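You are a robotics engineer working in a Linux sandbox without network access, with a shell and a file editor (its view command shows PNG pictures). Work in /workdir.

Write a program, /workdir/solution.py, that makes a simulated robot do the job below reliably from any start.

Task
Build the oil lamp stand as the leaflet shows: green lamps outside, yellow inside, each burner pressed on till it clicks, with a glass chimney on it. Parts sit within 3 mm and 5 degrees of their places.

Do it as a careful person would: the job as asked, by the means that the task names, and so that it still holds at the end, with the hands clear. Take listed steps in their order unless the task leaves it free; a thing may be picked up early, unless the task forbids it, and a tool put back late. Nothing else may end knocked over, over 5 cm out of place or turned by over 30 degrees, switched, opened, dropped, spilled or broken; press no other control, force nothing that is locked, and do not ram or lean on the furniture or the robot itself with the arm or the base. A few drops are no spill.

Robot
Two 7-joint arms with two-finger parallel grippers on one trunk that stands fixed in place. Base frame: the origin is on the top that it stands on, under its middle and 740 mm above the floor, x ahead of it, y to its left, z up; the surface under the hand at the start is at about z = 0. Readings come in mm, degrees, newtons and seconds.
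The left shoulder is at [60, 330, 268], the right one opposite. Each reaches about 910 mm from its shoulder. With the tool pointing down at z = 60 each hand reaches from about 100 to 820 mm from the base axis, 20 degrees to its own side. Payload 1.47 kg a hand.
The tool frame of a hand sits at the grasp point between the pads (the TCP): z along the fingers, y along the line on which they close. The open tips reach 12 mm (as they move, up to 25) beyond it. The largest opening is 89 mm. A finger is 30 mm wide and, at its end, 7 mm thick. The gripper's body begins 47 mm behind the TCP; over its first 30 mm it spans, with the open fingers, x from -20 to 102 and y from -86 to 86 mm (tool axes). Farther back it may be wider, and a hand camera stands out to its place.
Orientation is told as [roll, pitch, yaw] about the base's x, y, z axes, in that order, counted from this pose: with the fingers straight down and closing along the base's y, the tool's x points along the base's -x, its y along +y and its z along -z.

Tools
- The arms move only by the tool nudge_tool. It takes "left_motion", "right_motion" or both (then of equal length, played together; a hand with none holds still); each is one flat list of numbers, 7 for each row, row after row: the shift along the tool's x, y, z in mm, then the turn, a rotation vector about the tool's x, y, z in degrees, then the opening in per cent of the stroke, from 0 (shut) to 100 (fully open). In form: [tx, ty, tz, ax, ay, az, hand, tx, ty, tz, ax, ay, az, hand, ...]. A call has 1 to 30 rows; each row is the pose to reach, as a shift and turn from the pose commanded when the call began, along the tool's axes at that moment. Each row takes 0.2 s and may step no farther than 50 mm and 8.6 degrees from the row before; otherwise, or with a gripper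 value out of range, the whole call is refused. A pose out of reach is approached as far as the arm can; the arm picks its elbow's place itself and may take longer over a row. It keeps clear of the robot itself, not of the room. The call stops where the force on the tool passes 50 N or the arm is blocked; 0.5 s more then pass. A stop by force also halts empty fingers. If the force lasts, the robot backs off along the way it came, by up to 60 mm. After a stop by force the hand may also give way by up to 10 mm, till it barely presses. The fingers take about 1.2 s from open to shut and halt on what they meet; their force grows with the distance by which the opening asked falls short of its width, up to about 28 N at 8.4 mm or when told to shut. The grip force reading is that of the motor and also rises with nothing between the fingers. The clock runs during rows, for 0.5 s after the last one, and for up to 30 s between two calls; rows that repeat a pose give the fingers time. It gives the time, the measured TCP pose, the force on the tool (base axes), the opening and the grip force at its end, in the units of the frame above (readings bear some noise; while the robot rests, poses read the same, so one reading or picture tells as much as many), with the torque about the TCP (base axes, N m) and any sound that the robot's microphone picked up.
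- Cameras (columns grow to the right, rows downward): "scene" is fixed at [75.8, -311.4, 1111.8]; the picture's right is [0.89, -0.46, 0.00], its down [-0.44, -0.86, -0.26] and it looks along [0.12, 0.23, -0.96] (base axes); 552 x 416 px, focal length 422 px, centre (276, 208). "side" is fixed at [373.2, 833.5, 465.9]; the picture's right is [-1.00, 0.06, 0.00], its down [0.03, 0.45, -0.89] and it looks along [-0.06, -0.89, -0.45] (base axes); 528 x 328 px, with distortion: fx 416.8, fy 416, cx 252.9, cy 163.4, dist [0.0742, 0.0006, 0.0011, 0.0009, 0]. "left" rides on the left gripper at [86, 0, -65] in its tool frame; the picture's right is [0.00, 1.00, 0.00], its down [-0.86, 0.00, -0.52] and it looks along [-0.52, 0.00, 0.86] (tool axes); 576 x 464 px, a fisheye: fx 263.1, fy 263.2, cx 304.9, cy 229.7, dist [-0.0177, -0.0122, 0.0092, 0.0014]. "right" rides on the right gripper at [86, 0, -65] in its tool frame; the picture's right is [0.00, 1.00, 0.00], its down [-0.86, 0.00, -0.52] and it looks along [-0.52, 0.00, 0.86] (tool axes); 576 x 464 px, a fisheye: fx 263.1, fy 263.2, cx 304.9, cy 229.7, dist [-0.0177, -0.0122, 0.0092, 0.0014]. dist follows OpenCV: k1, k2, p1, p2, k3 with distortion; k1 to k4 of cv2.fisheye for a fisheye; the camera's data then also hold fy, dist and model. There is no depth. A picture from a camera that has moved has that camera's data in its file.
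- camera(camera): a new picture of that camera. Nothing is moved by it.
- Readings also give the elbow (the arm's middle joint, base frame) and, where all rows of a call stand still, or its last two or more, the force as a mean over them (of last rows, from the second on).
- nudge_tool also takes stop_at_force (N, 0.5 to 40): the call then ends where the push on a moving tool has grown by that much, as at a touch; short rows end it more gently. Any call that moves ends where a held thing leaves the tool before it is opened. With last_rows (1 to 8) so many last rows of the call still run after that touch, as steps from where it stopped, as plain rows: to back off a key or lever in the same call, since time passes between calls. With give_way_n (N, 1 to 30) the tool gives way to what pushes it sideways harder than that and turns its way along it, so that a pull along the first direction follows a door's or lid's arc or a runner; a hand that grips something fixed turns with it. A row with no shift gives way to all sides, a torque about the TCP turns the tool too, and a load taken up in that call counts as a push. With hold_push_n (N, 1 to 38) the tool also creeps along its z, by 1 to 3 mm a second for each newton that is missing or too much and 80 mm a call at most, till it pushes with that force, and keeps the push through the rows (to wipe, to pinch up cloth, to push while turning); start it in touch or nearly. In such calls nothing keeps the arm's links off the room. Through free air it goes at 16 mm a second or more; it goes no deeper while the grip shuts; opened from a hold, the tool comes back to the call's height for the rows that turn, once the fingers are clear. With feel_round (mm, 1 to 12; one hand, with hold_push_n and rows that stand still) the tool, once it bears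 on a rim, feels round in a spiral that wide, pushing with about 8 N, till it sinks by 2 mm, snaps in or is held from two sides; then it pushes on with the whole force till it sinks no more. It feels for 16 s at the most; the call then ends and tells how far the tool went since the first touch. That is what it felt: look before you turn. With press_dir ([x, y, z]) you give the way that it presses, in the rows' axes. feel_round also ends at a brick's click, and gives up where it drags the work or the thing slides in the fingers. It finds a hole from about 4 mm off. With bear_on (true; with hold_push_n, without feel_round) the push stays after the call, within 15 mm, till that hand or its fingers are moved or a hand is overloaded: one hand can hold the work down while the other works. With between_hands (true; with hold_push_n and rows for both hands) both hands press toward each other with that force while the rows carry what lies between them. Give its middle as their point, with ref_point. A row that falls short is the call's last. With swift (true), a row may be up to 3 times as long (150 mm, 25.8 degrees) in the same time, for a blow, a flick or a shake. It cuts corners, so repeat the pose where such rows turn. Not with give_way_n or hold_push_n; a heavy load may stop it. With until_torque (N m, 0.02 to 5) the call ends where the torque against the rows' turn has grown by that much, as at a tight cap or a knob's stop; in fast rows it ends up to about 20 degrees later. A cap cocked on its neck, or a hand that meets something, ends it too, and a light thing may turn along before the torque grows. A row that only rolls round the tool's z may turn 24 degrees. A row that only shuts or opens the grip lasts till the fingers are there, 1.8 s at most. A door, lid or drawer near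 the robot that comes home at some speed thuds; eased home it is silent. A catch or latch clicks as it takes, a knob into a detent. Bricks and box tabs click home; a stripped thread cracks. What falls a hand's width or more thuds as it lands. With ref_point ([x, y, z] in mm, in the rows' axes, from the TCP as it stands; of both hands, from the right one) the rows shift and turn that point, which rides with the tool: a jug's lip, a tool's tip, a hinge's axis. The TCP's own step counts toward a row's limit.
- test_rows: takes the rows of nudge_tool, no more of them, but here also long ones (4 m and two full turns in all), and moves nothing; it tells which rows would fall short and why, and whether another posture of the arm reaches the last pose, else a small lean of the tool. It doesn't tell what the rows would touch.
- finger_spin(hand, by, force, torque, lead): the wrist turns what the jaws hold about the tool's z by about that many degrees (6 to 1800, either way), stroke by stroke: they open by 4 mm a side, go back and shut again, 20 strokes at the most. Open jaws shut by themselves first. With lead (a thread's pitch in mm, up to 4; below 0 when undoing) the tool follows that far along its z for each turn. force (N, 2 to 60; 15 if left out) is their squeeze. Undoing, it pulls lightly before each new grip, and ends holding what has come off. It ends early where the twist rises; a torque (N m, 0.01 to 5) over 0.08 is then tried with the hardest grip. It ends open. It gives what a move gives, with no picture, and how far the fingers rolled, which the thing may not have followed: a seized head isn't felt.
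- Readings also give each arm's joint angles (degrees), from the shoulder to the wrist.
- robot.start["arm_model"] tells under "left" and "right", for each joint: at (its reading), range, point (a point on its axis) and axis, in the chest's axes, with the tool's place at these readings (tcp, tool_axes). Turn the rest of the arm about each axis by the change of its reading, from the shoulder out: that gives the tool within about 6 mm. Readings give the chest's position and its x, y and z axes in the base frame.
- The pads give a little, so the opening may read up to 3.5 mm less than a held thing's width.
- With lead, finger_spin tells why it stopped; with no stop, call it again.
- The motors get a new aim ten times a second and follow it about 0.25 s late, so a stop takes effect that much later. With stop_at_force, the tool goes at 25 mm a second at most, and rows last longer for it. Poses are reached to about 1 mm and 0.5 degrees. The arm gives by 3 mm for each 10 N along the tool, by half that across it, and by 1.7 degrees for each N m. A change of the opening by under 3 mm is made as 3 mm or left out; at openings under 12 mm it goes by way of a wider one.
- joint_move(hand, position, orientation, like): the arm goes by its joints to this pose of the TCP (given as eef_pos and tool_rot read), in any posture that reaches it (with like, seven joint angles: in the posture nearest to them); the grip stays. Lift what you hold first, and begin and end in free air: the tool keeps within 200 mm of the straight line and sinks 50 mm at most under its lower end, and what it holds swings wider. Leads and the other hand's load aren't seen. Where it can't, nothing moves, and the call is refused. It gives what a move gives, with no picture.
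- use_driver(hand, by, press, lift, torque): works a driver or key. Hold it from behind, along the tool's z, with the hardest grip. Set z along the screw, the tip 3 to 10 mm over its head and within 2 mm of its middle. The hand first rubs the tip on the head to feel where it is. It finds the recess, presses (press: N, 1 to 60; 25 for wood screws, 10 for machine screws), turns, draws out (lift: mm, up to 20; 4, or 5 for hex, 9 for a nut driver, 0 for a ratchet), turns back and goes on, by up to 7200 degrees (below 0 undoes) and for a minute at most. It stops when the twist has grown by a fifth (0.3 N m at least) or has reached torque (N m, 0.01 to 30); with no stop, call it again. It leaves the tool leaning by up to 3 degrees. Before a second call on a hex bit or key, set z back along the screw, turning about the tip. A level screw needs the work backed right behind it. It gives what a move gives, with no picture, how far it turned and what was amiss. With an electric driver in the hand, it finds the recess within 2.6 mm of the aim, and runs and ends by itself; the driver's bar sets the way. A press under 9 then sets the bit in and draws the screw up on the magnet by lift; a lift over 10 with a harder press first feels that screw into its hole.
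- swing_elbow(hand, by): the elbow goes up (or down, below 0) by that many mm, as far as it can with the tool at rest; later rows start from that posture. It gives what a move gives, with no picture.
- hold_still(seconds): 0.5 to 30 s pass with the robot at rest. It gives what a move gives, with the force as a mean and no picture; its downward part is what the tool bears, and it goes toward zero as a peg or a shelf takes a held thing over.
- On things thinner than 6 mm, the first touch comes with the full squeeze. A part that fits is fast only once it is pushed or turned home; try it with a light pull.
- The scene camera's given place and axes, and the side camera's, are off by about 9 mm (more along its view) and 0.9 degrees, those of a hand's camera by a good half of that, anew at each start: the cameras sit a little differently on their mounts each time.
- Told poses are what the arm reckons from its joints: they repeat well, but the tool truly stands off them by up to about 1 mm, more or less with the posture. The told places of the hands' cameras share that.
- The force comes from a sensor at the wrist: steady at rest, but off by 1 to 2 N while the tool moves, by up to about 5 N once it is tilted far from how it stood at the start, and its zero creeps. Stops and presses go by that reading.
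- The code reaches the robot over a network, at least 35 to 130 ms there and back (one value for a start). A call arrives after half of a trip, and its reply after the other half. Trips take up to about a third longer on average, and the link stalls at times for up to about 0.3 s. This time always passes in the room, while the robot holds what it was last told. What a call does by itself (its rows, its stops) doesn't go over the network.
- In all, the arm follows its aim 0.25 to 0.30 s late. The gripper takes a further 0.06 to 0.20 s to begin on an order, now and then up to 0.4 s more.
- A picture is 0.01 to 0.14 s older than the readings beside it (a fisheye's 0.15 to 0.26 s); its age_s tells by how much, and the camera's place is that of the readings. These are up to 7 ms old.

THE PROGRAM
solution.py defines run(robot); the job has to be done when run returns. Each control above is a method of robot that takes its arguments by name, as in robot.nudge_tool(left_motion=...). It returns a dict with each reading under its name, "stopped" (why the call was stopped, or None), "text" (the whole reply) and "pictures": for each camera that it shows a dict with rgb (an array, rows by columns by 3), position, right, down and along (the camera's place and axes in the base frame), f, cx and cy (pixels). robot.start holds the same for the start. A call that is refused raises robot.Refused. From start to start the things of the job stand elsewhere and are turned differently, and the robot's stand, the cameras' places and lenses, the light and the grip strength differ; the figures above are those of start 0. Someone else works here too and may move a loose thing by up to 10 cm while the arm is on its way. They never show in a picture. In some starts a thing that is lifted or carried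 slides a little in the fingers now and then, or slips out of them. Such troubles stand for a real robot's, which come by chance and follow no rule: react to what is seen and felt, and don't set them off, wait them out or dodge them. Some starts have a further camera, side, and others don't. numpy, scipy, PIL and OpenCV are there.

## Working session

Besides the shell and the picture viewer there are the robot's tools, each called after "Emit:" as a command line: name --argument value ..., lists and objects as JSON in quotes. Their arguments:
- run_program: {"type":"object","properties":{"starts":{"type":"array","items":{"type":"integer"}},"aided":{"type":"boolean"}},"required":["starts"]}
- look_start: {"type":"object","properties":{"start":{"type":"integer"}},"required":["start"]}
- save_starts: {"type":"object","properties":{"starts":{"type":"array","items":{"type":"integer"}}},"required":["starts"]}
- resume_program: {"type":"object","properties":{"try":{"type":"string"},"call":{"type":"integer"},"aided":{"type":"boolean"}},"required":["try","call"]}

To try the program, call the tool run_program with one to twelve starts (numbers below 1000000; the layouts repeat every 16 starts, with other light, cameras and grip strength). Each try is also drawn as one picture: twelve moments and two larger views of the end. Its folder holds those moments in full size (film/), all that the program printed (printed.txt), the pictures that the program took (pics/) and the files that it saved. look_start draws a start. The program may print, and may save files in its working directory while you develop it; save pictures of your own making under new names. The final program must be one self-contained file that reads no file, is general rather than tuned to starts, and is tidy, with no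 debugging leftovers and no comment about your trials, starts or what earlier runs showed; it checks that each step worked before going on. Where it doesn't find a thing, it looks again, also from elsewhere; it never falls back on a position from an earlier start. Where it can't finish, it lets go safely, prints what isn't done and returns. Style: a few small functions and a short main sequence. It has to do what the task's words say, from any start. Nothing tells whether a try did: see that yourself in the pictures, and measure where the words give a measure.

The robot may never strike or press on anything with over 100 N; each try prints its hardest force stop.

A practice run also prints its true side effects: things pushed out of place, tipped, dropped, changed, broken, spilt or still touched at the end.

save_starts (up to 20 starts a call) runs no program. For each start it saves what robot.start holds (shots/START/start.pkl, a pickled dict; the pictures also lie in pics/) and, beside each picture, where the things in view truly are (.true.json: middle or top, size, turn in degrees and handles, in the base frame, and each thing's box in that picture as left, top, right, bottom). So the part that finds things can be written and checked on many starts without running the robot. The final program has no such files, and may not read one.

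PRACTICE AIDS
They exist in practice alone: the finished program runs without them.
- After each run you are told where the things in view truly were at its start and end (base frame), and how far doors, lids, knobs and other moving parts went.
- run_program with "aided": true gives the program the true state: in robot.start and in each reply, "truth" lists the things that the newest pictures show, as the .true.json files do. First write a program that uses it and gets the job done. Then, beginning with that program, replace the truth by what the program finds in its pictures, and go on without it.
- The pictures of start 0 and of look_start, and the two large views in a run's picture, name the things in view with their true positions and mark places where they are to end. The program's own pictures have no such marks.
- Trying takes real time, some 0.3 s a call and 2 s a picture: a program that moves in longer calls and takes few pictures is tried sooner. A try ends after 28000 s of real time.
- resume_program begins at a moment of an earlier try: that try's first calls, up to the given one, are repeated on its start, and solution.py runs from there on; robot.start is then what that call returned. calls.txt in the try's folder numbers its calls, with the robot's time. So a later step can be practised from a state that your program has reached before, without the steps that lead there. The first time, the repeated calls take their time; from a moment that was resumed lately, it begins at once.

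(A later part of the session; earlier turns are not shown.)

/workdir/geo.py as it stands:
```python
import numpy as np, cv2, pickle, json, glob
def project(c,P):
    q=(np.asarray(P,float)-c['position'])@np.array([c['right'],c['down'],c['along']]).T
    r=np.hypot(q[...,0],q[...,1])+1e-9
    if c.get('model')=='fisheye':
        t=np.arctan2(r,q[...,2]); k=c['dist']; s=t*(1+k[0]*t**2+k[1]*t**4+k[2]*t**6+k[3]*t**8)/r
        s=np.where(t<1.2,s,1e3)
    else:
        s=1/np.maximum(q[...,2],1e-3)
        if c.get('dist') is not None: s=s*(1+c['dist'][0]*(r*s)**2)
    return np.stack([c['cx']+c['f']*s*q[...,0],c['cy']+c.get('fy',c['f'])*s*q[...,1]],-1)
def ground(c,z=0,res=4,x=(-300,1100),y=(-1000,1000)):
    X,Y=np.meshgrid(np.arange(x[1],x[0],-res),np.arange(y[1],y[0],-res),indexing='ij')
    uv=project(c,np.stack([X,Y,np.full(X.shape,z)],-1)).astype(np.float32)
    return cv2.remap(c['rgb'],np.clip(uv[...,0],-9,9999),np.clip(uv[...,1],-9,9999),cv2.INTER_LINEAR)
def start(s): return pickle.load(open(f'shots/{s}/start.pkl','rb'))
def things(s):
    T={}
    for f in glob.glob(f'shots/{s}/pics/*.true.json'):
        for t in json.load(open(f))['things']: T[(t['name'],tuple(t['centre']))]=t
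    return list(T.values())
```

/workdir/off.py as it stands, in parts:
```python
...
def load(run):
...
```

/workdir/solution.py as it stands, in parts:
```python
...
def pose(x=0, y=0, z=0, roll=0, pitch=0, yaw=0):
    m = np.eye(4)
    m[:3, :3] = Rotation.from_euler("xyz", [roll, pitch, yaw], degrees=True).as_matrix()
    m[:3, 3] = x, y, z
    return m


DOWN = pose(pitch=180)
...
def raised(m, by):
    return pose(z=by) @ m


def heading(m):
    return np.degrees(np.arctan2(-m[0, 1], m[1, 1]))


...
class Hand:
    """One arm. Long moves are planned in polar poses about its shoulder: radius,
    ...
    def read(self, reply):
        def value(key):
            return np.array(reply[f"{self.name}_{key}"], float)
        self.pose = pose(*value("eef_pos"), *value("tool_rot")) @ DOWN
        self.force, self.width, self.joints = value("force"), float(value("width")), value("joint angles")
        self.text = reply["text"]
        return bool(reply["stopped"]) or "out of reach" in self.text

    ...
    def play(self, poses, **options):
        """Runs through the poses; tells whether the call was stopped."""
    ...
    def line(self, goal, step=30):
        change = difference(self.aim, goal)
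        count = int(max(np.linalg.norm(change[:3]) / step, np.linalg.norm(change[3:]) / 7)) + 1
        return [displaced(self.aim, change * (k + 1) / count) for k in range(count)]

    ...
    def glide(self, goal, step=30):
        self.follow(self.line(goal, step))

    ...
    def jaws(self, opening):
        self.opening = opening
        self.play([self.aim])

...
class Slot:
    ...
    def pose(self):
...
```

```bash
cd /workdir; grep -v '^ *$' $(ls -d runs/* | tail -1)/printed.txt | cut -c1-220
```

```text
  rail [201.7  12.5] 90.0 0.96 err[ 0.7 -0.5 -0. ] tilt 0 [array([ 6.2 ,  1.64, -5.29, -0.38,  0.51,  0.02]), array([-2.18, -3.17, -4.65, -0.24, -0.15, -0.38])]
  foot [354.    8.3] 93.6 0.73 err[-0.  -0.7 -0.5] tilt 0
  found tank yellow [346. 510.] 0.83 err[ 0. -1. -0.] tilt 0
  found tank yellow [ 500.7 -153.4] 0.8 err[ 0.7 -0.4  0. ] tilt 0
  found tank green [ 281.9 -269. ] 0.71 err[-0.1 -1.   0. ] tilt 0
  found tank green [257.  296.2] 0.68 err[ 0.  -0.8 -0. ] tilt 0
  found burner None [430.9 366.4] 0.66 err[-0.1 -1.6 -0.5] tilt 0
  found burner None [ 312.8 -378.2] 0.62 err[-0.2 -1.2 -0.5] tilt 0
  found burner None [251.5 415. ] 0.62 err[ 0.5 -1.  -0.5] tilt 0
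  found post None [502.4 -52.9] 0.62 err[ 0.4 -0.9 -0.5] tilt 0
  found burner None [ 537.1 -375.3] 0.61 err[ 0.1 -1.3 -0.5] tilt 0
  found post None [476.8 220. ] 0.6 err[-0.2 -1.  -0.5] tilt 0
  found chimney None [ 505.6 -225.2] 0.36 err[ 0.6 -0.2  0. ] tilt 0
  found chimney None [ 361.5 -272.2] 0.36 err[ 0.5 -1.2  0. ] tilt 0
  found chimney None [566.2 267.1] 0.33 err[-0.8 -0.9  0. ] tilt 0
  found chimney None [155.5 261.4] 0.27 err[ 0.5 -1.6 -0. ] tilt 0
post [477. 220.] -> [343. 180.  27.] left 0 5.7 75 75 [78 t=96]
    see post [ 0.3  0.9 -0.  -0.  -0.   0. ] 0.63 err[ 0.1 -0.1 -0.5] tilt 0 [85 t=116]
    grip 33.9 [-0.4  0.3  0.4] [89 t=125]
    see post [ 1.9  0.1 -0.5 -0.   0.3 -0. ] 0.59 err[ 0.1  0.8 -0.4] tilt 0 [95 t=131]
    see peg [ 1.  -0.4  0.  -0.   0.1 -0. ] 0.89  [95 t=131]
   [98] nudge_tool ["stopped in row 14 (left hand): the force on the tool changed by as much as was asked; the commanded pose now lies on the row's line, as far along as the tool go"]
    touch [-0.6  0.2 -0.3 -0.1  0.1  0.1] [-0.3  0.4  0.7] [98 t=138]
    see post [-0.8 -0.3  0.2 -0.2  0.3 -0. ] 0.65 err[ 0.7  0.5 -1.3] tilt 0 [102 t=142]
post [502. -53.] -> [ 365. -163.   27.] right 0 5.9 285 285 [102 t=142]
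    see post [ 0.3  0.6  0.  -0.  -0.  -0. ] 0.68 err[ 0.7 -0.3 -0.5] tilt 0 [112 t=157]
    grip 34.3 [ 0.2 -0.3  1.1] [116 t=165]
    see post [-0.2  0.7  1.  -0.2  0.   0. ] 0.63 err[0.7 0.2 0.9] tilt 0 [122 t=171]
    see peg [ 0.5 -0.5  0.  -0.  -0.1 -0. ] 0.93  [122 t=171]
   [125] nudge_tool ["stopped in row 15 (right hand): the force on the tool changed by as much as was asked; the commanded pose now lies on the row's line, as far along as the tool g"]
    touch [-0.2  0.3 -2.   0.1  0.   0.1] [-0.4 -0.7  0.9] [125 t=177]
    push [ 0.   0.8 -1.9  0.1  0.   0.1] [-2.4 -2.5  9.9] [126 t=180]
    see post [ 0.6  0.5  1.4 -0.  -0.1  0. ] 0.7 err[ 0.8 -0.2 -0.1] tilt 0 [130 t=185]
rail [202.  12.] -> [355.   9.  90.] left 0 6.0 90 94 [130 t=185]
    see rail [ 1.1  0.5 -0.  -0.   0.  -0. ] 0.96 err[ 0.1  0.5 -0. ] tilt 0 [141 t=202]
    grip 56.0 [-0.5  0.6  0.3] [145 t=211]
    see rail [ 1.2  0.4 -0.2 -0.   0.3  0. ] 0.91 err[-1.6 -0.6 -0.2] tilt 0 [151 t=218]
    see post [-1.5  0.3 -0.  -0.1 -0.1  0. ] 0.63 err[-0.1 -0.9 -1.3] tilt 0 [151 t=218]
    see post [ 0.8 -1.3 -0.   0.1 -0.1  0. ] 0.58 err[-0.4 -1.2 -0.1] tilt 0 [151 t=218]
   [154] nudge_tool ["stopped in row 6 (left hand): the force on the tool changed by as much as was asked; the commanded pose now lies on the row's line, as far along as the tool got"]
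    touch [ -0.6   0.1 -19.9  -0.2  -0.   -0.2] [-0.4  0.7 -1.4] [154 t=226]
    push [-0.4 -1.  -0.2 -0.1 -0.  -0.2] [-2.4  6.7  9.3] [155 t=228]
    see rail [-0.2 -0.9  0.2 -0.3  0.4  0.3] 0.93 err[-0.5  0.4  0. ] tilt 0 [159 t=233]
tank [257. 296.] -> [347. 124.  91.] left 0 5.3 75 90 [159 t=233]
    see tank [ 0.3  1.5 -0.   0.  -0.   0. ] 0.73 err[ 0.3  0.8 -0. ] tilt 0 [165 t=238]
    grip 47.6 [-0.2  0.5  0.4] [169 t=247]
    see tank [ 1.3  0.3  0.  -0.  -0.6  0. ] 0.69 err[-0.5  1.6  0. ] tilt 0 [175 t=254]
    see rail [-0.5  0.3  0.1 -0.  -0.2  0. ] 0.94 err[-0.7 -0.1  0.1] tilt 0 [175 t=254]
   [178] nudge_tool ["stopped in row 5 (left hand): the force on the tool changed by as much as was asked; the commanded pose now lies on the row's line, as far along as the tool got"]
    touch [  0.1  -0.8 -12.9  -0.3   0.1  -0. ] [-0.5  1.3  0.2] [178 t=259]
   [179] nudge_tool ['the left tool went since the first touch: [-0.9, 1.8, -12.1]', 'stopped in row 5 (left hand): it sank and bears again, or is held from two sides; the commanded pose is now the measured one']
    felt [-2.2 -0.5 -0.3  0.  -0.  -0. ] [-0.6  0.4  0.3] [179 t=262]
    see tank [ 0.8 -1.4  0.1 -0.4  0.2  0. ] 0.76 err[ 0.6  0.5 -0.2] tilt 0 [183 t=267]
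tank [346. 510.] -> [352.  46.  92.] left 0 5.6 135 75 [183 t=267]
    see tank [-0.5  1.3  0.   0.  -0.  -0. ] 0.86 err[-0.4  0.2 -0. ] tilt 0 [190 t=274]
    grip 47.9 [0.  0.6 0.5] [194 t=283]
    see tank [ 1.4  0.7  1.1 -0.1 -1.6 -0. ] 0.73 err[0.5 0.1 0.7] tilt 0 [201 t=291]
    see rail [ 0.2 -0.6  0.1 -0.   0.   0. ] 0.82 err[-0.1  0.1  0.2] tilt 0 [201 t=291]
   [204] nudge_tool ["stopped in row 9 (left hand): the force on the tool changed by as much as was asked; the commanded pose now lies on the row's line, as far along as the tool got"]
    touch [-0.4 -0.5 -1.3 -0.2  0.2 -0.1] [-0.6 -0.1 -0.1] [204 t=298]
    see tank [-0.2 -0.7  1.  -0.1  0.1 -0. ] 0.8 err[-0.2 -0.2  1. ] tilt 0 [208 t=302]
tank [ 501. -153.] -> [358. -32.  92.] right 0 6.1 255 285 [208 t=302]
    see tank [ 0.5  0.3  0.  -0.  -0.  -0. ] 0.81 err[ 1.2 -0.2  0. ] tilt 0 [218 t=318]
    grip 47.9 [-0.2 -0.1  0.7] [222 t=326]
    see tank [-0.3  0.3  1.9 -0.1 -1.1  0. ] 0.71 err[0.2 0.9 1.2] tilt 0 [228 t=332]
    see rail [-0.2 -0.5  0.1 -0.   0.1 -0.1] 0.8 err[0.3 0.  0.2] tilt 0 [228 t=332]
   [231] nudge_tool ["stopped in row 9 (right hand): the force on the tool changed by as much as was asked; the commanded pose now lies on the row's line, as far along as the tool go"]
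    touch [ 0.   0.4 -1.3  0.1 -0.1 -0.2] [-0.4  0.3  0.9] [231 t=338]
    see tank [ 0.5  0.7  1.4  0.1 -0.7 -0. ] 0.82 err[0.6 0.1 1.9] tilt 0 [235 t=342]
tank [ 282. -269.] -> [ 363. -110.   93.] right 0 5.6 195 270 [235 t=342]
    see tank [ 0.1  0.7  0.  -0.   0.  -0. ] 0.83 err[-0.  -0.2  0. ] tilt 0 [241 t=349]
    grip 47.9 [ 0.1 -0.1  0.7] [245 t=357]
    see tank [ 0.7  0.1  1.  -0.  -0.9  0. ] 0.74 err[ 1.2 -0.3  0.7] tilt 0 [251 t=363]
    see rail [-0.1  0.2  0.   0.   0.1  0.2] 0.76 err[ 0.2 -0.1  0.2] tilt 0 [251 t=363]
   [254] nudge_tool ["stopped in row 9 (right hand): the force on the tool changed by as much as was asked; the commanded pose now lies on the row's line, as far along as the tool go"]
    touch [-0.5 -0.1 -0.  -0.2 -0.1 -0. ] [-0.4  0.2  0.9] [254 t=369]
    see tank [ 0.7  0.3  0.1  0.3 -0.7  0. ] 0.78 err[ 0.5 -0.2  1.2] tilt 0 [258 t=374]
burner [251. 415.] -> [347. 125. 142.] left 0 5.1 135 75 [258 t=374]
    see burner [-0.3  1.6 -0.  -0.  -0.   0. ] 0.82 err[ 0.2  0.6 -0.5] tilt 0 [267 t=385]
    grip 42.7 [-0.2  0.1  0. ] [271 t=394]
    see burner [ 0.2  0.4 -1.1 -0.   2.3 -0. ] 0.61 err[ 0.5  1.3 -1.3] tilt 0 [277 t=401]
    see tank [ 0.3  0.1 -0.   0.   0.   0. ] 0.72 err[ 0.5  0.8 -0.2] tilt 0 [277 t=401]
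   [280] nudge_tool ['heard: thud, thud, thud', "stopped in row 7 (left hand): the force on the tool changed by as much as was asked; the commanded pose now lies on the row's line, as far along as the tool got"]
    touch [-0.4 -0.4 -0.4  0.1  0.2  0.2] [-0.6 -0.4  1. ] [280 t=406]
   [281] nudge_tool ['heard: snap']
    push [ 0.8 -2.5  7.3 -0.1 -0.   0. ] [-8.7  8.5 35.1] [281 t=409]
    see burner [ 1.2 -0.9 -0.9  0.3  1.4  0. ] 0.64 err[ 0.7  1.3 -2.7] tilt 0 [285 t=414]
burner [431. 366.] -> [353.  46. 143.] left 0 5.6 120 75 [285 t=414]
    see burner [-0.3  1.2 -0.  -0.  -0.   0. ] 0.78 err[-0.4 -0.4 -0.5] tilt 0 [291 t=420]
    grip 43.0 [0.  0.1 0.3] [295 t=429]
    see burner [ 0.4  0.5  0.1 -0.   0.4  0. ] 0.5 err[ 0.6  0.9 -0.1] tilt 0 [301 t=436]
    see tank [-5.1  2.7  0.   0.   0.  -0. ] 0.2 err[  0.9 -83.5   1. ] tilt 0 [301 t=436]
uild
    burners = each(Slot(BURNER, [tank], pose(z=50)) for tank in tanks)
  File "solution.py", line 894, in each
    return [fill(room, slot) for slot in slots]
            ~~~~^^^^^^^^^^^^
  File "solution.py", line 887, in fill
    put(move.hand, room, slot, move.put_yaw, move.lean)
    ~~~^^^^^^^^^^^^^^^^^^^^^^^^^^^^^^^^^^^^^^^^^^^^^^^^
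  File "solution.py", line 866, in put
    tool = aim_at(hand, room, slot, yaw)
  File "solution.py", line 834, in aim_at
    locate(support, view, ON_STAND, 8)
    ~~~~~~^^^^^^^^^^^^^^^^^^^^^^^^^^^^
  File "solution.py", line 792, in locate
    raise Trouble(f"the {thing.kind.name} is not where it was")
<run_path>.Trouble: the tank is not where it was
```

```bash
cd /workdir && cat > tr.py <<'E'
import pickle,sys,glob,numpy as np
L=pickle.load(open(glob.glob(f'runs/{sys.argv[1]}*/log.pkl')[0],'rb')); a,b=int(sys.argv[2]),int(sys.argv[3]); names=sys.argv[4:]
for i in range(a,b+1):
    k,kw,r=L[i]; T=r.get('truth') or []
    hn='left' if 'left_motion' in kw or 'left' in (kw.get('hand'),kw.get('camera')) else 'right'
    print(i,k,{x:v for x,v in kw.items() if 'motion' not in x and x not in('like','position','orientation','press_dir')},r.get('clock'),r.get(hn+'_eef_pos'),r.get(hn+'_width'),[(t['name'][-4:],*map(int,t['centre']),t['tilt']) for t in T if any(n in t['name'] for n in names) and (t['centre'][2]>60 or 'all' in names)])
E
python3 tr.py 008 277 285 tank rail burner; python3 - <<'E'
import pickle
L=pickle.load(open('/workdir/runs/008_start8/log.pkl','rb'))
print(L[280][2]['text'][-900:]); print(L[285][2]['truth'][:3])
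E
```

```text
277 camera {'camera': 'left'} None None None [('rail', 355, 7, 98, 0), ('tank', 363, -110, 121, 0), ('tank', 353, 46, 121, 0), ('tank', 358, -32, 121, 0), ('tank', 347, 124, 121, 0), ('rner', 358, 163, 216, 0)]
278 nudge_tool {} 402.6 [345.9, 123.5, 228.5] 42.3 [('rail', 355, 7, 98, 0), ('tank', 363, -110, 121, 0), ('tank', 353, 46, 121, 0), ('tank', 358, -32, 121, 0), ('tank', 347, 124, 121, 0), ('rner', 346, 124, 216, 2)]
279 nudge_tool {} 404.1 [347.0, 123.6, 185.7] 42.3 [('rail', 355, 7, 98, 0), ('tank', 363, -110, 121, 0), ('tank', 353, 46, 121, 0), ('tank', 358, -32, 121, 0), ('tank', 347, 124, 121, 0), ('rner', 347, 124, 173, 2)]
280 nudge_tool {'stop_at_force': 6} 406.4 [347.4, 123.5, 172.0] 42.3 [('rail', 353, 9, 98, 0), ('tank', 348, 126, 121, 0), ('rner', 348, 124, 162, 6)]
281 nudge_tool {'hold_push_n': 36} 409.1 [349.2, 122.1, 164.3] 42.0 [('rail', 355, 9, 98, 1), ('tank', 349, 125, 121, 1), ('rner', 350, 124, 160, 1)]
282 nudge_tool {} 411.2 [349.0, 122.4, 164.5] 53.2 [('rail', 354, 9, 98, 0), ('tank', 348, 125, 121, 0), ('rner', 348, 125, 160, 0)]
283 nudge_tool {} 412.9 [346.8, 123.6, 224.7] 53.2 [('rail', 354, 9, 98, 0), ('tank', 348, 125, 121, 0), ('rner', 348, 125, 160, 0)]
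284 hold_still {'seconds': 0.5} 414.0 [175.2, -529.3, 340.4] 58.4 [('rail', 354, 9, 98, 0), ('tank', 348, 125, 121, 0), ('rner', 348, 125, 160, 0)]
285 camera {'camera': 'left'} None None None [('rail', 354, 9, 98, 0), ('tank', 348, 125, 121, 0), ('rner', 348, 125, 160, 0)]
ef_pos: [347.4, 123.5, 172.0]
left_tool_rot: [-0.1, -2.4, 74.5]
left_force: [-0.6, -0.4, 1.0]
left_ft_torque: [-0.02, -0.01, 0.02]
left_width: 42.3
left_grasp_force: 26.3
left_joint angles: [43.8, -17.8, -6.6, 144.5, -5.3, 54.1, -64.9]
left_elbow: [34.9, 362.1, 563.0]
right_eef_pos: [175.2, -529.3, 340.4]
right_tool_rot: [-0.1, 0.0, -149.7]
right_force: [0.1, 0.8, 0.2]
right_ft_torque: [-0.11, 0.01, 0.01]
right_width: 58.4
right_grasp_force: 0.0
right_joint angles: [-53.0, -48.9, -4.1, 137.2, -3.0, 91.8, -86.1]
right_elbow: [-55.0, -183.0, 499.9]
left joints allow a turn about the tool's z of: [150.0, -290.0]
chest position: [0.2, -0.2, 268.2]
chest axes: [[1.0, 0.0, 0.0], [0.0, 1.0, 0.0], [0.0, 0.0, 1.0]]
heard: thud, thud, thud
stopped in row 7 (left hand): the force on the tool changed by as much as was asked; the commanded pose now lies on the row's line, as far along as the tool got
[{'name': 'stand foot', 'centre': [354.0, 9.0, 30.0], 'size': [410.0, 100.0, 59.0], 'yaw': -86.0, 'tilt': 0, 'foot_top_z': [0.0, 59.0]}, {'name': 'bamboo post', 'centre': [344.0, 180.0, 72.0], 'size': [35.0, 35.0, 87.0], 'yaw': 167.0, 'tilt': 0, 'foot_top_z': [28.0, 115.0]}, {'name': 'bamboo post', 'centre': [365.0, -163.0, 72.0], 'size': [35.0, 35.0, 87.0], 'yaw': 71.0, 'tilt': 0, 'foot_top_z': [28.0, 115.0]}]
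```

View /workdir/runs/008_start8/film.png

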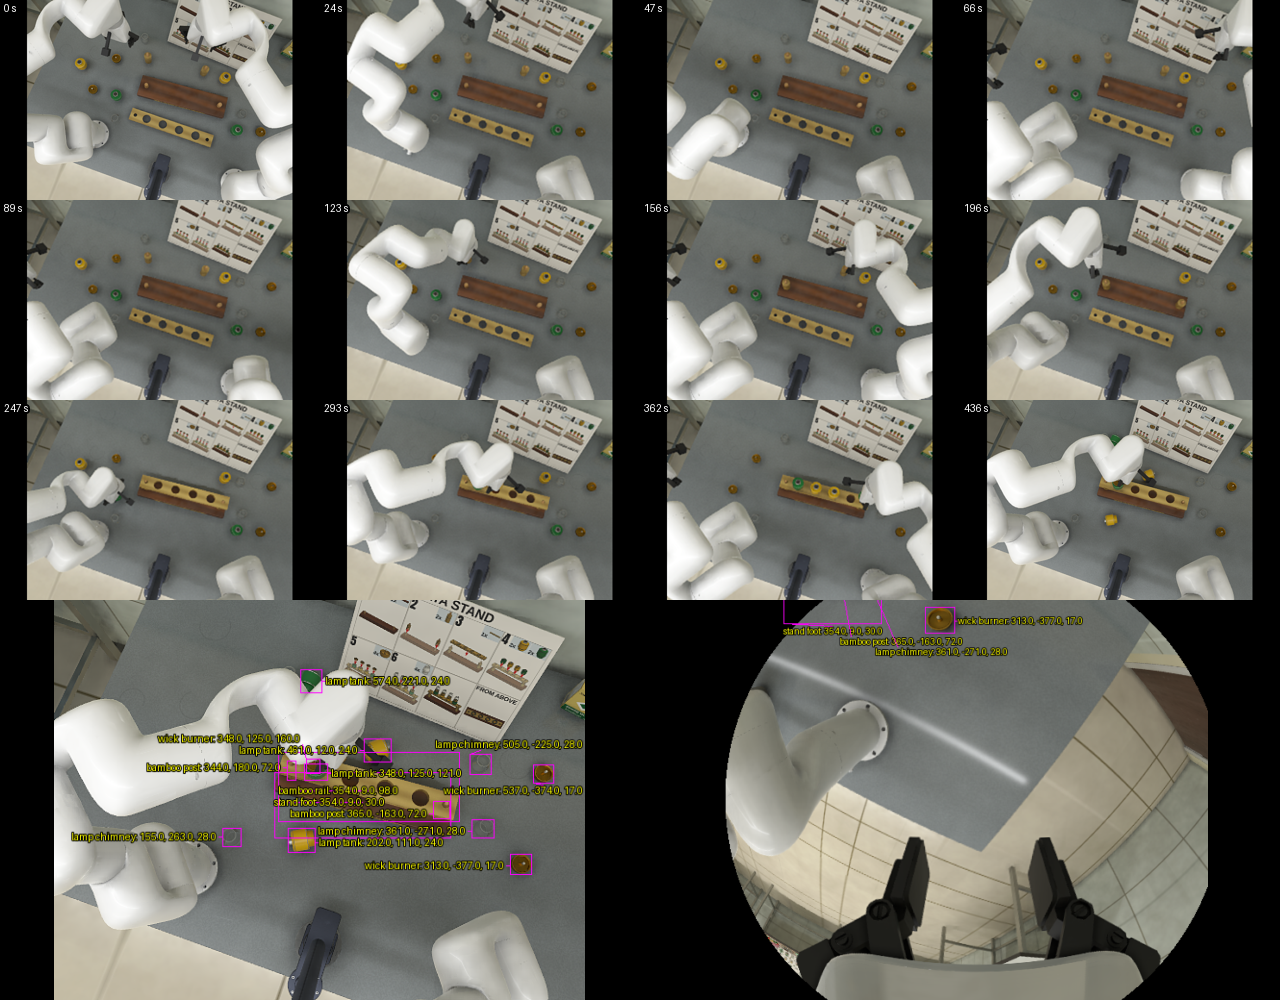

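```bash
cd /workdir && cat > xbase.py <<'E'
def mk(robot,name):
    h=Hand.__new__(Hand); h.robot=robot; h.name=name; h.side=1 if name=='left' else -1; h.shoulder=np.array([60,330*h.side,268.]); h.mount=np.zeros(6); h.held=None; h.opening=0
    h.read(robot.hold_still(seconds=0.5)); h.aim=h.pose; return h
def st(h,tag=''):
    r=REC.last; T=[(t['name'][-4:],*map(int,t['centre']),t['tilt']) for t in r.get('truth',[]) if t['centre'][2]>90]
    print(tag,h.pose[:3,3].round(1),h.force,h.width,' '.join('%s%d,%d,%d/%d'%t for t in T))
E
cat > ex7.py <<'E'
def run(robot):
    h=mk(robot,'left'); st(h)
    h.glide(raised(h.aim,-4)); st(h)
    g=h.aim
    for k in range(1,20):
        h.play([raised(g,-k)]*2); st(h,k)
        if h.force[2]>25: break
E
cat src/*.py xbase.py ex7.py dbg_log.py > solution.py
```

```text
(no output)
```

Emit:
resume_program --try "008_start8" --call 279 --aided true

```text
start 8: the program ran to its end; ended at 424 s after 19 calls; force stops 0; side effects: pelita burner2 is still touched; picture: runs/009_start8/film.png
truly, at the start (base frame, mm): stand foot middle [354.0, 9.0, 30.0], turned -86.0 degrees; bamboo post middle [477.0, 221.0, 44.0], turned 175.0 degrees; bamboo post middle [502.0, -52.0, 44.0], turned 72.0 degrees; bamboo rail middle [201.0, 13.0, 8.0], turned 90.0 degrees; lamp tank middle [282.0, -268.0, 29.0], turned 174.0 degrees; lamp chimney middle [361.0, -271.0, 28.0], turned 149.0 degrees; lamp tank middle [346.0, 511.0, 29.0], turned 86.0 degrees; lamp chimney middle [567.0, 268.0, 28.0], turned 127.0 degrees; lamp tank middle [500.0, -153.0, 29.0], turned 164.0 degrees; lamp chimney middle [155.0, 263.0, 28.0], turned 83.0 degrees; lamp tank middle [257.0, 297.0, 29.0], turned 61.0 degrees; lamp chimney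 middle [505.0, -225.0, 28.0], turned 63.0 degrees; wick burner middle [431.0, 368.0, 17.0], turned 63.0 degrees; wick burner middle [313.0, -377.0, 17.0], turned 150.0 degrees; wick burner middle [251.0, 416.0, 17.0], turned -96.0 degrees; wick burner middle [537.0, -374.0, 17.0], turned -101.0 degrees
truly, at the end (base frame, mm): stand foot middle [354.0, 9.0, 30.0], turned -86.0 degrees; bamboo post middle [344.0, 180.0, 72.0], turned 174.0 degrees; bamboo post middle [365.0, -164.0, 72.0], turned 72.0 degrees; bamboo rail middle [355.0, 7.0, 98.0], turned 94.0 degrees; lamp tank middle [363.0, -110.0, 121.0], turned -107.0 degrees; lamp chimney middle [361.0, -271.0, 28.0], turned 149.0 degrees; lamp tank middle [353.0, 46.0, 121.0], turned 26.0 degrees; lamp chimney middle [567.0, 268.0, 28.0], turned 127.0 degrees; lamp tank middle [358.0, -32.0, 121.0], turned -166.0 degrees; lamp chimney middle [155.0, 263.0, 28.0], turned 83.0 degrees; lamp tank middle [348.0, 124.0, 121.0], turned 76.0 degrees; lamp chimney middle [505.0, -225.0, 28.0], turned 63.0 degrees; wick burner middle [431.0, 368.0, 17.0], turned 63.0 degrees; wick burner middle [313.0, -377.0, 17.0], turned 150.0 degrees; wick burner middle [348.0, 124.0, 160.0], turned -151.0 degrees; wick burner middle [537.0, -374.0, 17.0], turned -101.0 degrees
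ank348,124,121/0 rner348,123,160/2
   [16] nudge_tool ['heard: snap']
14 [347.8 123.3 171.6] [-3.1  3.1 21. ] 42.3 rail355,7,98/0 tank363,-110,121/0 tank353,45,121/0 tank358,-32,121/0 tank348,124,121/0 rner348,124,160/0
15 [347.8 123.1 171.1] [-2.5  4.1 24.4] 42.3 rail355,7,98/0 tank363,-110,121/0 tank353,45,121/0 tank358,-32,121/0 tank348,124,121/0 rner348,124,160/0
16 [348.  122.4 168.4] [-2.8  4.2 25. ] 42.3 rail355,7,98/0 tank363,-110,121/0 tank353,45,121/0 tank358,-32,121/0 tank348,124,121/0 rner348,124,160/0
17 [347.7 122.3 166.7] [-1.3  0.6 25.3] 42.0 rail355,7,98/0 tank363,-110,121/0 tank353,46,121/0 tank358,-32,121/0 tank348,124,121/0 rner348,124,160/0
```

```bash
cd /workdir; d=$(ls -d runs/* | tail -1); echo $d; grep -v '^ *$' $d/printed.txt | cut -c1-220; sed -n 278,282p runs/008_start8/calls.txt | cut -c1-200
```

```text
runs/009_start8
 [346.7 123.8 185.5] [ 0.   0.  -0.6] 42.3 rail355,7,98/0 tank363,-110,121/0 tank353,46,121/0 tank358,-32,121/0 tank347,124,121/0 rner347,124,173/3
 [347.  123.2 181.7] [ 0.   0.3 -0.3] 42.3 rail355,7,98/0 tank363,-110,121/0 tank353,46,121/0 tank358,-32,121/0 tank347,124,121/0 rner347,124,169/3
1 [347.1 123.4 180.5] [ 0.3  0.  -0.6] 42.3 rail355,7,98/0 tank363,-110,121/0 tank353,46,121/0 tank358,-32,121/0 tank347,124,121/0 rner347,124,168/3
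2 [347.  123.8 179.1] [ 0.3  0.  -0.2] 42.3 rail355,7,98/0 tank363,-110,121/0 tank353,46,121/0 tank358,-32,121/0 tank347,124,121/0 rner347,124,167/3
3 [347.  123.8 179.3] [ 0.   0.3 -0.4] 42.3 rail355,7,98/0 tank363,-110,121/0 tank353,46,121/0 tank358,-32,121/0 tank347,124,121/0 rner347,124,167/3
4 [347.3 123.5 177.1] [-0.1  0.3 -0.3] 42.3 rail355,7,98/0 tank363,-110,121/0 tank353,46,121/0 tank358,-32,121/0 tank347,124,121/0 rner347,124,165/3
5 [347.4 123.5 177.3] [ 0.3  0.1 -0.1] 42.3 rail355,7,98/0 tank363,-110,121/0 tank353,46,121/0 tank358,-32,121/0 tank347,124,121/0 rner347,124,165/3
6 [346.2 123.  176.1] [-0.1  0.3 -0.3] 42.3 rail355,7,98/0 tank363,-110,121/0 tank353,46,121/0 tank358,-32,121/0 tank347,124,121/0 rner346,124,164/3
7 [347.2 123.5 173.8] [-0.1 -0.1 -0.4] 42.3 rail355,7,98/0 tank363,-110,121/0 tank353,46,121/0 tank358,-32,121/0 tank347,124,121/0 rner347,124,162/3
8 [347.2 123.4 173.8] [-0.3  0.  -0.4] 42.3 rail355,7,98/0 tank363,-110,121/0 tank353,46,121/0 tank358,-32,121/0 tank347,124,121/0 rner347,124,162/3
9 [346.5 123.5 173.6] [ 0.1 -0.6  2.3] 42.3 rail355,7,98/0 tank363,-110,121/0 tank353,46,121/0 tank358,-32,121/0 tank347,124,121/0 rner347,124,161/3
10 [346.8 123.4 173.5] [-0.4  0.2  4.7] 42.3 rail355,7,98/0 tank363,-110,121/0 tank353,46,121/0 tank358,-32,121/0 tank347,124,121/0 rner347,124,161/2
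11 [347.4 123.  173.7] [-1.4  1.1  8. ] 42.3 rail355,7,98/0 tank363,-110,121/0 tank353,46,121/0 tank358,-32,121/0 tank347,124,121/0 rner348,124,161/2
12 [347.7 122.8 172.7] [-1.9  2.1 12.9] 42.3 rail355,7,98/0 tank363,-110,121/0 tank353,46,121/0 tank358,-32,121/0 tank347,124,121/0 rner348,123,160/2
13 [348.2 122.8 172.7] [-2.4  1.9 17.1] 42.3 rail355,7,98/0 tank363,-110,121/0 tank353,46,121/0 tank358,-32,121/0 tank348,124,121/0 rner348,123,160/2
   [16] nudge_tool ['heard: snap']
14 [347.8 123.3 171.6] [-3.1  3.1 21. ] 42.3 rail355,7,98/0 tank363,-110,121/0 tank353,45,121/0 tank358,-32,121/0 tank348,124,121/0 rner348,124,160/0
15 [347.8 123.1 171.1] [-2.5  4.1 24.4] 42.3 rail355,7,98/0 tank363,-110,121/0 tank353,45,121/0 tank358,-32,121/0 tank348,124,121/0 rner348,124,160/0
16 [348.  122.4 168.4] [-2.8  4.2 25. ] 42.3 rail355,7,98/0 tank363,-110,121/0 tank353,45,121/0 tank358,-32,121/0 tank348,124,121/0 rner348,124,160/0
17 [347.7 122.3 166.7] [-1.3  0.6 25.3] 42.0 rail355,7,98/0 tank363,-110,121/0 tank353,46,121/0 tank358,-32,121/0 tank348,124,121/0 rner348,124,160/0
278 402.6 s nudge_tool
279 404.1 s nudge_tool
280 406.4 s nudge_tool
281 409.1 s nudge_tool
282 411.2 s nudge_tool
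```

```bash
cd /workdir && python3 - <<'E'
import geo
print({t['name']:t['size'] for t in geo.things(0)})
E
cat > ex8.py <<'E'
def run(robot):
    h=mk(robot,'left'); g0=h.aim; rng=np.random.default_rng(1)
    up=pose(347.2,123.6,186,0,0,heading(g0))@DOWN
    trials=[(g0,3)]*3+[(pose(*rng.uniform(-1,1,2))@up,3) for _ in range(6)]+[(pose(*rng.uniform(-1,1,2))@g0,3) for _ in range(8)]
    for g,step in trials:
        h.glide(g)
        h.play(h.line(raised(g,-18),step),stop_at_force=6); st(h,(g[:2,3].round(1),np.degrees(np.arcsin(g[2,0])).round(1)))
        if 'thud' in h.text or 'snap' in h.text: break
        h.glide(raised(h.aim,12))
E
cat src/*.py xbase.py ex8.py dbg_log.py > solution.py
```

```text
{'stand foot': [410.0, 100.0, 59.0], 'bamboo post': [35.0, 35.0, 87.0], 'bamboo rail': [390.0, 56.0, 16.0], 'lamp tank': [48.0, 48.0, 58.0], 'lamp chimney': [41.0, 39.0, 56.0], 'wick burner': [44.0, 44.0, 33.0]}
```

Emit:
resume_program --try "008_start8" --call 279 --aided true

```text
start 8: the program ran to its end; ended at 408 s after 3 calls; force stops 0; side effects: pelita burner2 is still touched; picture: runs/010_start8/film.png
truly, at the start (base frame, mm): stand foot middle [354.0, 9.0, 30.0], turned -86.0 degrees; bamboo post middle [477.0, 221.0, 44.0], turned 175.0 degrees; bamboo post middle [502.0, -52.0, 44.0], turned 72.0 degrees; bamboo rail middle [201.0, 13.0, 8.0], turned 90.0 degrees; lamp tank middle [282.0, -268.0, 29.0], turned 174.0 degrees; lamp chimney middle [361.0, -271.0, 28.0], turned 149.0 degrees; lamp tank middle [346.0, 511.0, 29.0], turned 86.0 degrees; lamp chimney middle [567.0, 268.0, 28.0], turned 127.0 degrees; lamp tank middle [500.0, -153.0, 29.0], turned 164.0 degrees; lamp chimney middle [155.0, 263.0, 28.0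], turned 83.0 degrees; lamp tank middle [257.0, 297.0, 29.0], turned 61.0 degrees; lamp chimney middle [505.0, -225.0, 28.0], turned 63.0 degrees; wick burner middle [431.0, 368.0, 17.0], turned 63.0 degrees; wick burner middle [313.0, -377.0, 17.0], turned 150.0 degrees; wick burner middle [251.0, 416.0, 17.0], turned -96.0 degrees; wick burner middle [537.0, -374.0, 17.0], turned -101.0 degrees
truly, at the end (base frame, mm): stand foot middle [354.0, 9.0, 30.0], turned -86.0 degrees; bamboo post middle [343.0, 182.0, 72.0], turned 174.0 degrees; bamboo post middle [364.0, -162.0, 72.0], turned 72.0 degrees; bamboo rail middle [354.0, 11.0, 98.0], turned 93.0 degrees; lamp tank middle [412.0, -440.0, 72.0], turned 117.0 degrees; lamp chimney middle [361.0, -271.0, 28.0], turned 149.0 degrees; lamp tank middle [351.0, 56.0, 126.0], turned 34.0 degrees; lamp chimney middle [567.0, 268.0, 28.0], turned 127.0 degrees; lamp tank middle [356.0, -25.0, 123.0], turned -169.0 degrees; lamp chimney middle [155.0, 263.0, 28.0], turned 83.0 degrees; lamp tank middle [348.0, 126.0, 122.0], turned 84.0 degrees; lamp chimney middle [505.0, -225.0, 28.0], turned 63.0 degrees; wick burner middle [431.0, 368.0, 17.0], turned 63.0 degrees; wick burner middle [313.0, -377.0, 17.0], turned 150.0 degrees; wick burner middle [348.0, 125.0, 162.0], turned -152.0 degrees; wick burner middle [537.0, -374.0, 17.0], turned -101.0 degrees
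   [3] nudge_tool ['heard: thud', "stopped in row 6 (left hand): the force on the tool changed by as much as was asked; the commanded pose now lies on the row's line, as far along as the tool got"]
(array([346.7, 123.8]), np.float64(-2.7)) [347.8 123.5 173.6] [-0.1  2.9  2.3] 42.3 rail355,11,98/0 tank352,55,126/53 tank356,-21,121/5 tank348,126,122/2 rner348,124,162/2
```

```bash
cd /workdir; d=$(ls -d runs/* | tail -1); echo $d; grep -v '^ *$' $d/printed.txt | grep -v 'as much as was asked' | cut -c1-200; grep heard $d/printed.txt | cut -c1-80
```

```text
runs/010_start8
(array([346.7, 123.8]), np.float64(-2.7)) [347.8 123.5 173.6] [-0.1  2.9  2.3] 42.3 rail355,11,98/0 tank352,55,126/53 tank356,-21,121/5 tank348,126,122/2 rner348,124,162/2
   [3] nudge_tool ['heard: thud', "stopped in row 6 (left hand): the force on th
```

```bash
cd /workdir && cat > xbase.py <<'E'
def mk(robot,name):
    h=Hand.__new__(Hand); h.robot=robot; h.name=name; h.side=1 if name=='left' else -1; h.shoulder=np.array([60,330*h.side,268.]); h.mount=np.zeros(6); h.held=None; h.opening=0
    h.read(robot.hold_still(seconds=0.5)); h.aim=h.pose; return h
def st(h,tag=''):
    r=REC.last; T=[(t['name'][-4:-2],*map(int,t['centre']),t['tilt'],t['yaw']) for t in r.get('truth',[]) if t['centre'][2]>90]
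    print(tag,h.pose[:3,3].round(1),h.force,' '.join('%s%d,%d,%d/%d@%d'%t for t in T))
E
cat > ex8.py <<'E'
def run(robot):
    h=mk(robot,'left'); g=pose(0.4,-0.2,-7)@h.aim
    for stop in (0,1):
      for step in (0.5,1,2,3):
        for rep in range(2):
            h.glide(g)
            h.play(h.line(raised(g,-8-2*stop),step*1.01),**({'stop_at_force':6} if stop else {})); st(h,(stop,step))
            if 'thud' in h.text or 'snap' in h.text: return
E
cat src/*.py xbase.py ex8.py dbg_log.py > solution.py
```

```text
(no output)
```

Emit:
resume_program --try "008_start8" --call 279 --aided true

```text
start 8: the program ran to its end; ended at 410 s after 3 calls; force stops 0; side effects: pelita burner2 is still touched; picture: runs/011_start8/film.png
truly, at the start (base frame, mm): stand foot middle [354.0, 9.0, 30.0], turned -86.0 degrees; bamboo post middle [477.0, 221.0, 44.0], turned 175.0 degrees; bamboo post middle [502.0, -52.0, 44.0], turned 72.0 degrees; bamboo rail middle [201.0, 13.0, 8.0], turned 90.0 degrees; lamp tank middle [282.0, -268.0, 29.0], turned 174.0 degrees; lamp chimney middle [361.0, -271.0, 28.0], turned 149.0 degrees; lamp tank middle [346.0, 511.0, 29.0], turned 86.0 degrees; lamp chimney middle [567.0, 268.0, 28.0], turned 127.0 degrees; lamp tank middle [500.0, -153.0, 29.0], turned 164.0 degrees; lamp chimney middle [155.0, 263.0, 28.0], turned 83.0 degrees; lamp tank middle [257.0, 297.0, 29.0], turned 61.0 degrees; lamp chimney middle [505.0, -225.0, 28.0], turned 63.0 degrees; wick burner middle [431.0, 368.0, 17.0], turned 63.0 degrees; wick burner middle [313.0, -377.0, 17.0], turned 150.0 degrees; wick burner middle [251.0, 416.0, 17.0], turned -96.0 degrees; wick burner middle [537.0, -374.0, 17.0], turned -101.0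 degrees
truly, at the end (base frame, mm): stand foot middle [354.0, 9.0, 30.0], turned -87.0 degrees; bamboo post middle [343.0, 180.0, 72.0], turned 173.0 degrees; bamboo post middle [365.0, -163.0, 72.0], turned 64.0 degrees; bamboo rail middle [354.0, 9.0, 98.0], turned 93.0 degrees; lamp tank middle [779.0, 288.0, 24.0], turned 33.0 degrees; lamp chimney middle [361.0, -271.0, 28.0], turned 149.0 degrees; lamp tank middle [8.0, 83.0, 24.0], turned -155.0 degrees; lamp chimney middle [567.0, 268.0, 28.0], turned 127.0 degrees; lamp tank middle [116.0, -103.0, 29.0], turned -4.0 degrees; lamp chimney middle [155.0, 263.0, 28.0], turned 83.0 degrees; lamp tank middle [348.0, 125.0, 121.0], turned 82.0 degrees; lamp chimney middle [505.0, -225.0, 28.0], turned 63.0 degrees; wick burner middle [431.0, 368.0, 17.0], turned 63.0 degrees; wick burner middle [313.0, -377.0, 17.0], turned 150.0 degrees; wick burner middle [348.0, 123.0, 162.0], turned -151.0 degrees; wick burner middle [537.0, -374.0, 17.0], turned -101.0 degrees
   [3] nudge_tool ['heard: thud, thud, thud, thud']
(0, 0.5) [348.  123.1 172.5] [-0.6  0.   3.6] ra354,9,98/0@93 ta348,124,121/0@82 rn348,123,162/6@-151
```

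```bash
cd /workdir && d=$(ls -d runs/* | tail -1); echo $d; grep -v '^ *$' $d/printed.txt | grep -v 'as much as was asked' | cut -c1-200; grep heard $d/printed.txt | cut -c1-80
```

```text
runs/011_start8
   [3] nudge_tool ['heard: thud, thud, thud, thud']
(0, 0.5) [348.  123.1 172.5] [-0.6  0.   3.6] ra354,9,98/0@93 ta348,124,121/0@82 rn348,123,162/6@-151
   [3] nudge_tool ['heard: thud, thud, thud, thud']
```

```bash
cd /workdir && cat > ex8.py <<'E'
def run(robot):
    h=mk(robot,'left'); g0=h.aim; rng=np.random.default_rng(1)
    up=pose(347.0,123.6,185,0,0,heading(g0))@DOWN
    for k in range(24):
        g=pose(*rng.uniform(-1,1,2)*min(k/8,1.5))@up
        h.glide(g); a=[t for t in REC.last['truth'] if 'burner' in t['name'] and t['centre'][2]>90][0]
        h.play(h.line(raised(g,-18),3),stop_at_force=6); st(h,str(g[:2,3].round(1))+str(a['tilt']))
        if 'thud' in h.text or 'snap' in h.text: break
        h.glide(raised(h.aim,12))
E
cat src/*.py xbase.py ex8.py dbg_log.py > solution.py
```

```text
(no output)
```

Emit:
resume_program --try "008_start8" --call 279 --aided true

```text
start 8: the program ran to its end; ended at 441 s after 27 calls; force stops 0; side effects: pelita burner2 is still touched; picture: runs/012_start8/film.png
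truly, at the start (base frame, mm): stand foot middle [354.0, 9.0, 30.0], turned -86.0 degrees; bamboo post middle [477.0, 221.0, 44.0], turned 175.0 degrees; bamboo post middle [502.0, -52.0, 44.0], turned 72.0 degrees; bamboo rail middle [201.0, 13.0, 8.0], turned 90.0 degrees; lamp tank middle [282.0, -268.0, 29.0], turned 174.0 degrees; lamp chimney middle [361.0, -271.0, 28.0], turned 149.0 degrees; lamp tank middle [346.0, 511.0, 29.0], turned 86.0 degrees; lamp chimney middle [567.0, 268.0, 28.0], turned 127.0 degrees; lamp tank middle [500.0, -153.0, 29.0], turned 164.0 degrees; lamp chimney middle [155.0, 263.0, 28.0], turned 83.0 degrees; lamp tank middle [257.0, 297.0, 29.0], turned 61.0 degrees; lamp chimney middle [505.0, -225.0, 28.0], turned 63.0 degrees; wick burner middle [431.0, 368.0, 17.0], turned 63.0 degrees; wick burner middle [313.0, -377.0, 17.0], turned 150.0 degrees; wick burner middle [251.0, 416.0, 17.0], turned -96.0 degrees; wick burner middle [537.0, -374.0, 17.0], turned -101.0 degrees
truly, at the end (base frame, mm): stand foot middle [353.0, 8.0, 30.0], turned -87.0 degrees; bamboo post middle [343.0, 180.0, 72.0], turned 169.0 degrees; bamboo post middle [363.0, -163.0, 72.0], turned 46.0 degrees; bamboo rail middle [353.0, 9.0, 98.0], turned 93.0 degrees; lamp tank middle [41.0, -157.0, 34.0], turned -90.0 degrees; lamp chimney middle [361.0, -271.0, 28.0], turned 149.0 degrees; lamp tank middle [130.0, 86.0, 24.0], turned 127.0 degrees; lamp chimney middle [567.0, 268.0, 28.0], turned 127.0 degrees; lamp tank middle [277.0, -12.0, 25.0], turned 0.0 degrees; lamp chimney middle [155.0, 263.0, 28.0], turned 83.0 degrees; lamp tank middle [346.0, 125.0, 121.0], turned 103.0 degrees; lamp chimney middle [505.0, -225.0, 28.0], turned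 63.0 degrees; wick burner middle [431.0, 368.0, 17.0], turned 63.0 degrees; wick burner middle [313.0, -377.0, 17.0], turned 150.0 degrees; wick burner middle [346.0, 124.0, 162.0], turned -156.0 degrees; wick burner middle [537.0, -374.0, 17.0], turned -101.0 degrees
[24] nudge_tool ["stopped in row 7 (left hand): the force on the tool changed by as much as was asked; the commanded pose now lies on the row's line, as far along as the tool got"]
[346.7 123.5]0 [347.2 123.1 173.4] [-0.1  0.2  0.6] ra355,7,98/0@94 ta363,-110,121/0@-107 ta353,46,121/0@26 ta358,-32,121/0@-166 ta347,123,121/0@76 rn347,123,161/0@-153
   [27] nudge_tool ['heard: thud, thud, thud', "stopped in row 7 (left hand): the force on the tool changed by as much as was asked; the commanded pose now lies on the row's line, as far along as the tool got"]
[346.3 123.4]0 [346.3 123.1 171.6] [-0.3  0.1  0.1] ra353,9,98/0@93 ta346,125,121/1@103 rn347,123,162/5@-156
```

```bash
cd /workdir && d=$(ls -d runs/* | tail -1); echo $d; grep -v '^ *$' $d/printed.txt | grep -v 'as much as was asked' | cut -c1-200; grep heard $d/printed.txt | cut -c1-80
```

```text
runs/012_start8
[347.  123.6]0 [348.  123.5 173.4] [-0.3  0.4  0.7] ra355,7,98/0@94 ta363,-110,121/0@-107 ta353,46,121/0@26 ta358,-32,121/0@-166 ta347,124,121/0@76 rn348,123,161/0@-153
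[346.9 123.7]0 [347.  123.4 173.4] [0.2 0.3 0.4] ra355,7,98/0@94 ta363,-110,121/0@-107 ta353,46,121/0@26 ta358,-32,121/0@-166 ta347,124,121/0@76 rn347,123,161/0@-153
[346.9 123.6]0 [347.1 123.7 173.4] [-0.3  0.5  0.6] ra355,7,98/0@94 ta363,-110,121/0@-107 ta353,46,121/0@26 ta358,-32,121/0@-166 ta347,124,121/0@76 rn347,123,161/0@-153
[347.2 123.5]0 [347.9 123.1 173.7] [-0.6  0.3  0.8] ra355,7,98/0@94 ta363,-110,121/0@-107 ta353,46,121/0@26 ta358,-32,121/0@-166 ta347,123,121/0@76 rn348,123,161/0@-153
[347.  123.1]0 [347.5 123.1 173.4] [-0.1  0.4  0.9] ra355,7,98/0@94 ta363,-110,121/0@-107 ta353,46,121/0@26 ta358,-32,121/0@-166 ta347,123,121/0@76 rn347,123,161/0@-153
[347.3 123.6]0 [347.2 123.8 173.5] [0.1 0.2 0.7] ra355,7,98/0@94 ta363,-110,121/0@-107 ta353,46,121/0@26 ta358,-32,121/0@-166 ta347,123,121/0@76 rn347,124,161/0@-153
[346.7 124. ]0 [346.4 124.1 173.2] [-0.1  0.3  0.2] ra355,7,98/0@94 ta363,-110,121/0@-107 ta353,46,121/0@26 ta358,-32,121/0@-166 ta347,124,121/0@76 rn346,124,161/0@-153
[346.7 123.5]0 [347.2 123.1 173.4] [-0.1  0.2  0.6] ra355,7,98/0@94 ta363,-110,121/0@-107 ta353,46,121/0@26 ta358,-32,121/0@-166 ta347,123,121/0@76 rn347,123,161/0@-153
[346.3 123.4]0 [346.3 123.1 171.6] [-0.3  0.1  0.1] ra353,9,98/0@93 ta346,125,121/1@103 rn347,123,162/5@-156
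   [27] nudge_tool ['heard: thud, thud, thud', "stopped in row 7 (left hand): th
```

```bash
cd /workdir && cat > ex8.py <<'E'
def run(robot):
    h=mk(robot,'left'); g0=h.aim; rng=np.random.default_rng(2)
    up=pose(347.3,123.5,185,0,0,heading(g0))@DOWN
    def bad(): return 'thud' in h.text or 'snap' in h.text
    for k in range(20):
        a=rng.uniform(0,6.3); g=pose(6*np.cos(a),6*np.sin(a))@up
        h.glide(g)
        h.play(h.line(raised(g,-12),3),stop_at_force=8)
        if k%5==0 or bad(): st(h,'rim%d'%k)
        if bad(): return
        h.glide(raised(h.aim,5))
    h.glide(up); h.glide(raised(up,-9),3); st(h,'above')
    h.jaws(55); st(h,'released'); 
    if bad(): return
    h.glide(raised(up,15)); h.jaws(33); print(h.width)
    for k in range(20):
        g=pose(*rng.uniform(-1,1,2),6)@up
        h.glide(g)
        h.play(h.line(raised(g,-12),3),stop_at_force=8)
        if k%5==0 or bad(): st(h,'tips%d'%k)
        if bad(): return
    h.play([h.aim]*10,hold_push_n=37); st(h,'push')
E
cat src/*.py xbase.py ex8.py dbg_log.py > solution.py
```

```text
(no output)
```

Emit:
resume_program --try "008_start8" --call 279 --aided true

```text
start 8: the program ran to its end; ended at 539 s after 107 calls; force stops 1, the hardest at 113 N; side effects: pelita tank1 on the floor; pelita burner2 is still touched; picture: runs/013_start8/film.png
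truly, at the start (base frame, mm): stand foot middle [354.0, 9.0, 30.0], turned -86.0 degrees; bamboo post middle [477.0, 221.0, 44.0], turned 175.0 degrees; bamboo post middle [502.0, -52.0, 44.0], turned 72.0 degrees; bamboo rail middle [201.0, 13.0, 8.0], turned 90.0 degrees; lamp tank middle [282.0, -268.0, 29.0], turned 174.0 degrees; lamp chimney middle [361.0, -271.0, 28.0], turned 149.0 degrees; lamp tank middle [346.0, 511.0, 29.0], turned 86.0 degrees; lamp chimney middle [567.0, 268.0, 28.0], turned 127.0 degrees; lamp tank middle [500.0, -153.0, 29.0], turned 164.0 degrees; lamp chimney middle [155.0, 263.0, 28.0], turned 83.0 degrees; lamp tank middle [257.0, 297.0, 29.0], turned 61.0 degrees; lamp chimney middle [505.0, -225.0, 28.0], turned 63.0 degrees; wick burner middle [431.0, 368.0, 17.0], turned 63.0 degrees; wick burner middle [313.0, -377.0, 17.0], turned 150.0 degrees; wick burner middle [251.0, 416.0, 17.0], turned -96.0 degrees; wick burner middle [537.0, -374.0, 17.0], turned -101.0 degrees
truly, at the end (base frame, mm): stand foot middle [356.0, 6.0, 30.0], turned -87.0 degrees; bamboo post middle [346.0, 178.0, 72.0], turned 174.0 degrees; bamboo post middle [367.0, -166.0, 72.0], turned 73.0 degrees; bamboo rail middle [358.0, 5.0, 98.0], turned 93.0 degrees; lamp tank middle [99.0, 208.0, 88.0], turned -79.0 degrees; lamp chimney middle [361.0, -271.0, 28.0], turned 149.0 degrees; lamp tank middle [563.0, -385.0, 37.0], turned -155.0 degrees; lamp chimney middle [567.0, 268.0, 28.0], turned 127.0 degrees; lamp tank middle [539.0, -10.0, 34.0], turned 138.0 degrees; lamp chimney middle [181.0, 283.0, 29.0], turned 64.0 degrees; lamp tank middle [351.0, 122.0, 121.0], turned 82.0 degrees; lamp chimney middle [459.0, -235.0, 28.0], turned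 107.0 degrees; wick burner middle [431.0, 368.0, 17.0], turned 63.0 degrees; wick burner middle [313.0, -377.0, 17.0], turned 150.0 degrees; wick burner middle [351.0, 122.0, 160.0], turned -153.0 degrees; wick burner middle [528.0, -408.0, 17.0], turned -91.0 degrees
 ["stopped in row 4 (left hand): the force on the tool changed by as much as was asked; the commanded pose now lies on the row's line, as far along as the tool got"]
   [106] nudge_tool ["stopped in row 4 (left hand): the force on the tool changed by as much as was asked; the commanded pose now lies on the row's line, as far along as the tool got"]
   [107] nudge_tool ['heard: snap, thud, thud, thud, thud', 'stopped in row 7 (left hand): the force on the tool passed its limit at 113 N (the readings are from after the stop); the commanded pose is now the measured one']
push [352.1 119.8 187.5] [0.5 1.  2.5] ra358,5,98/0@93 ta351,122,121/0@82 rn351,122,160/0@-153
```

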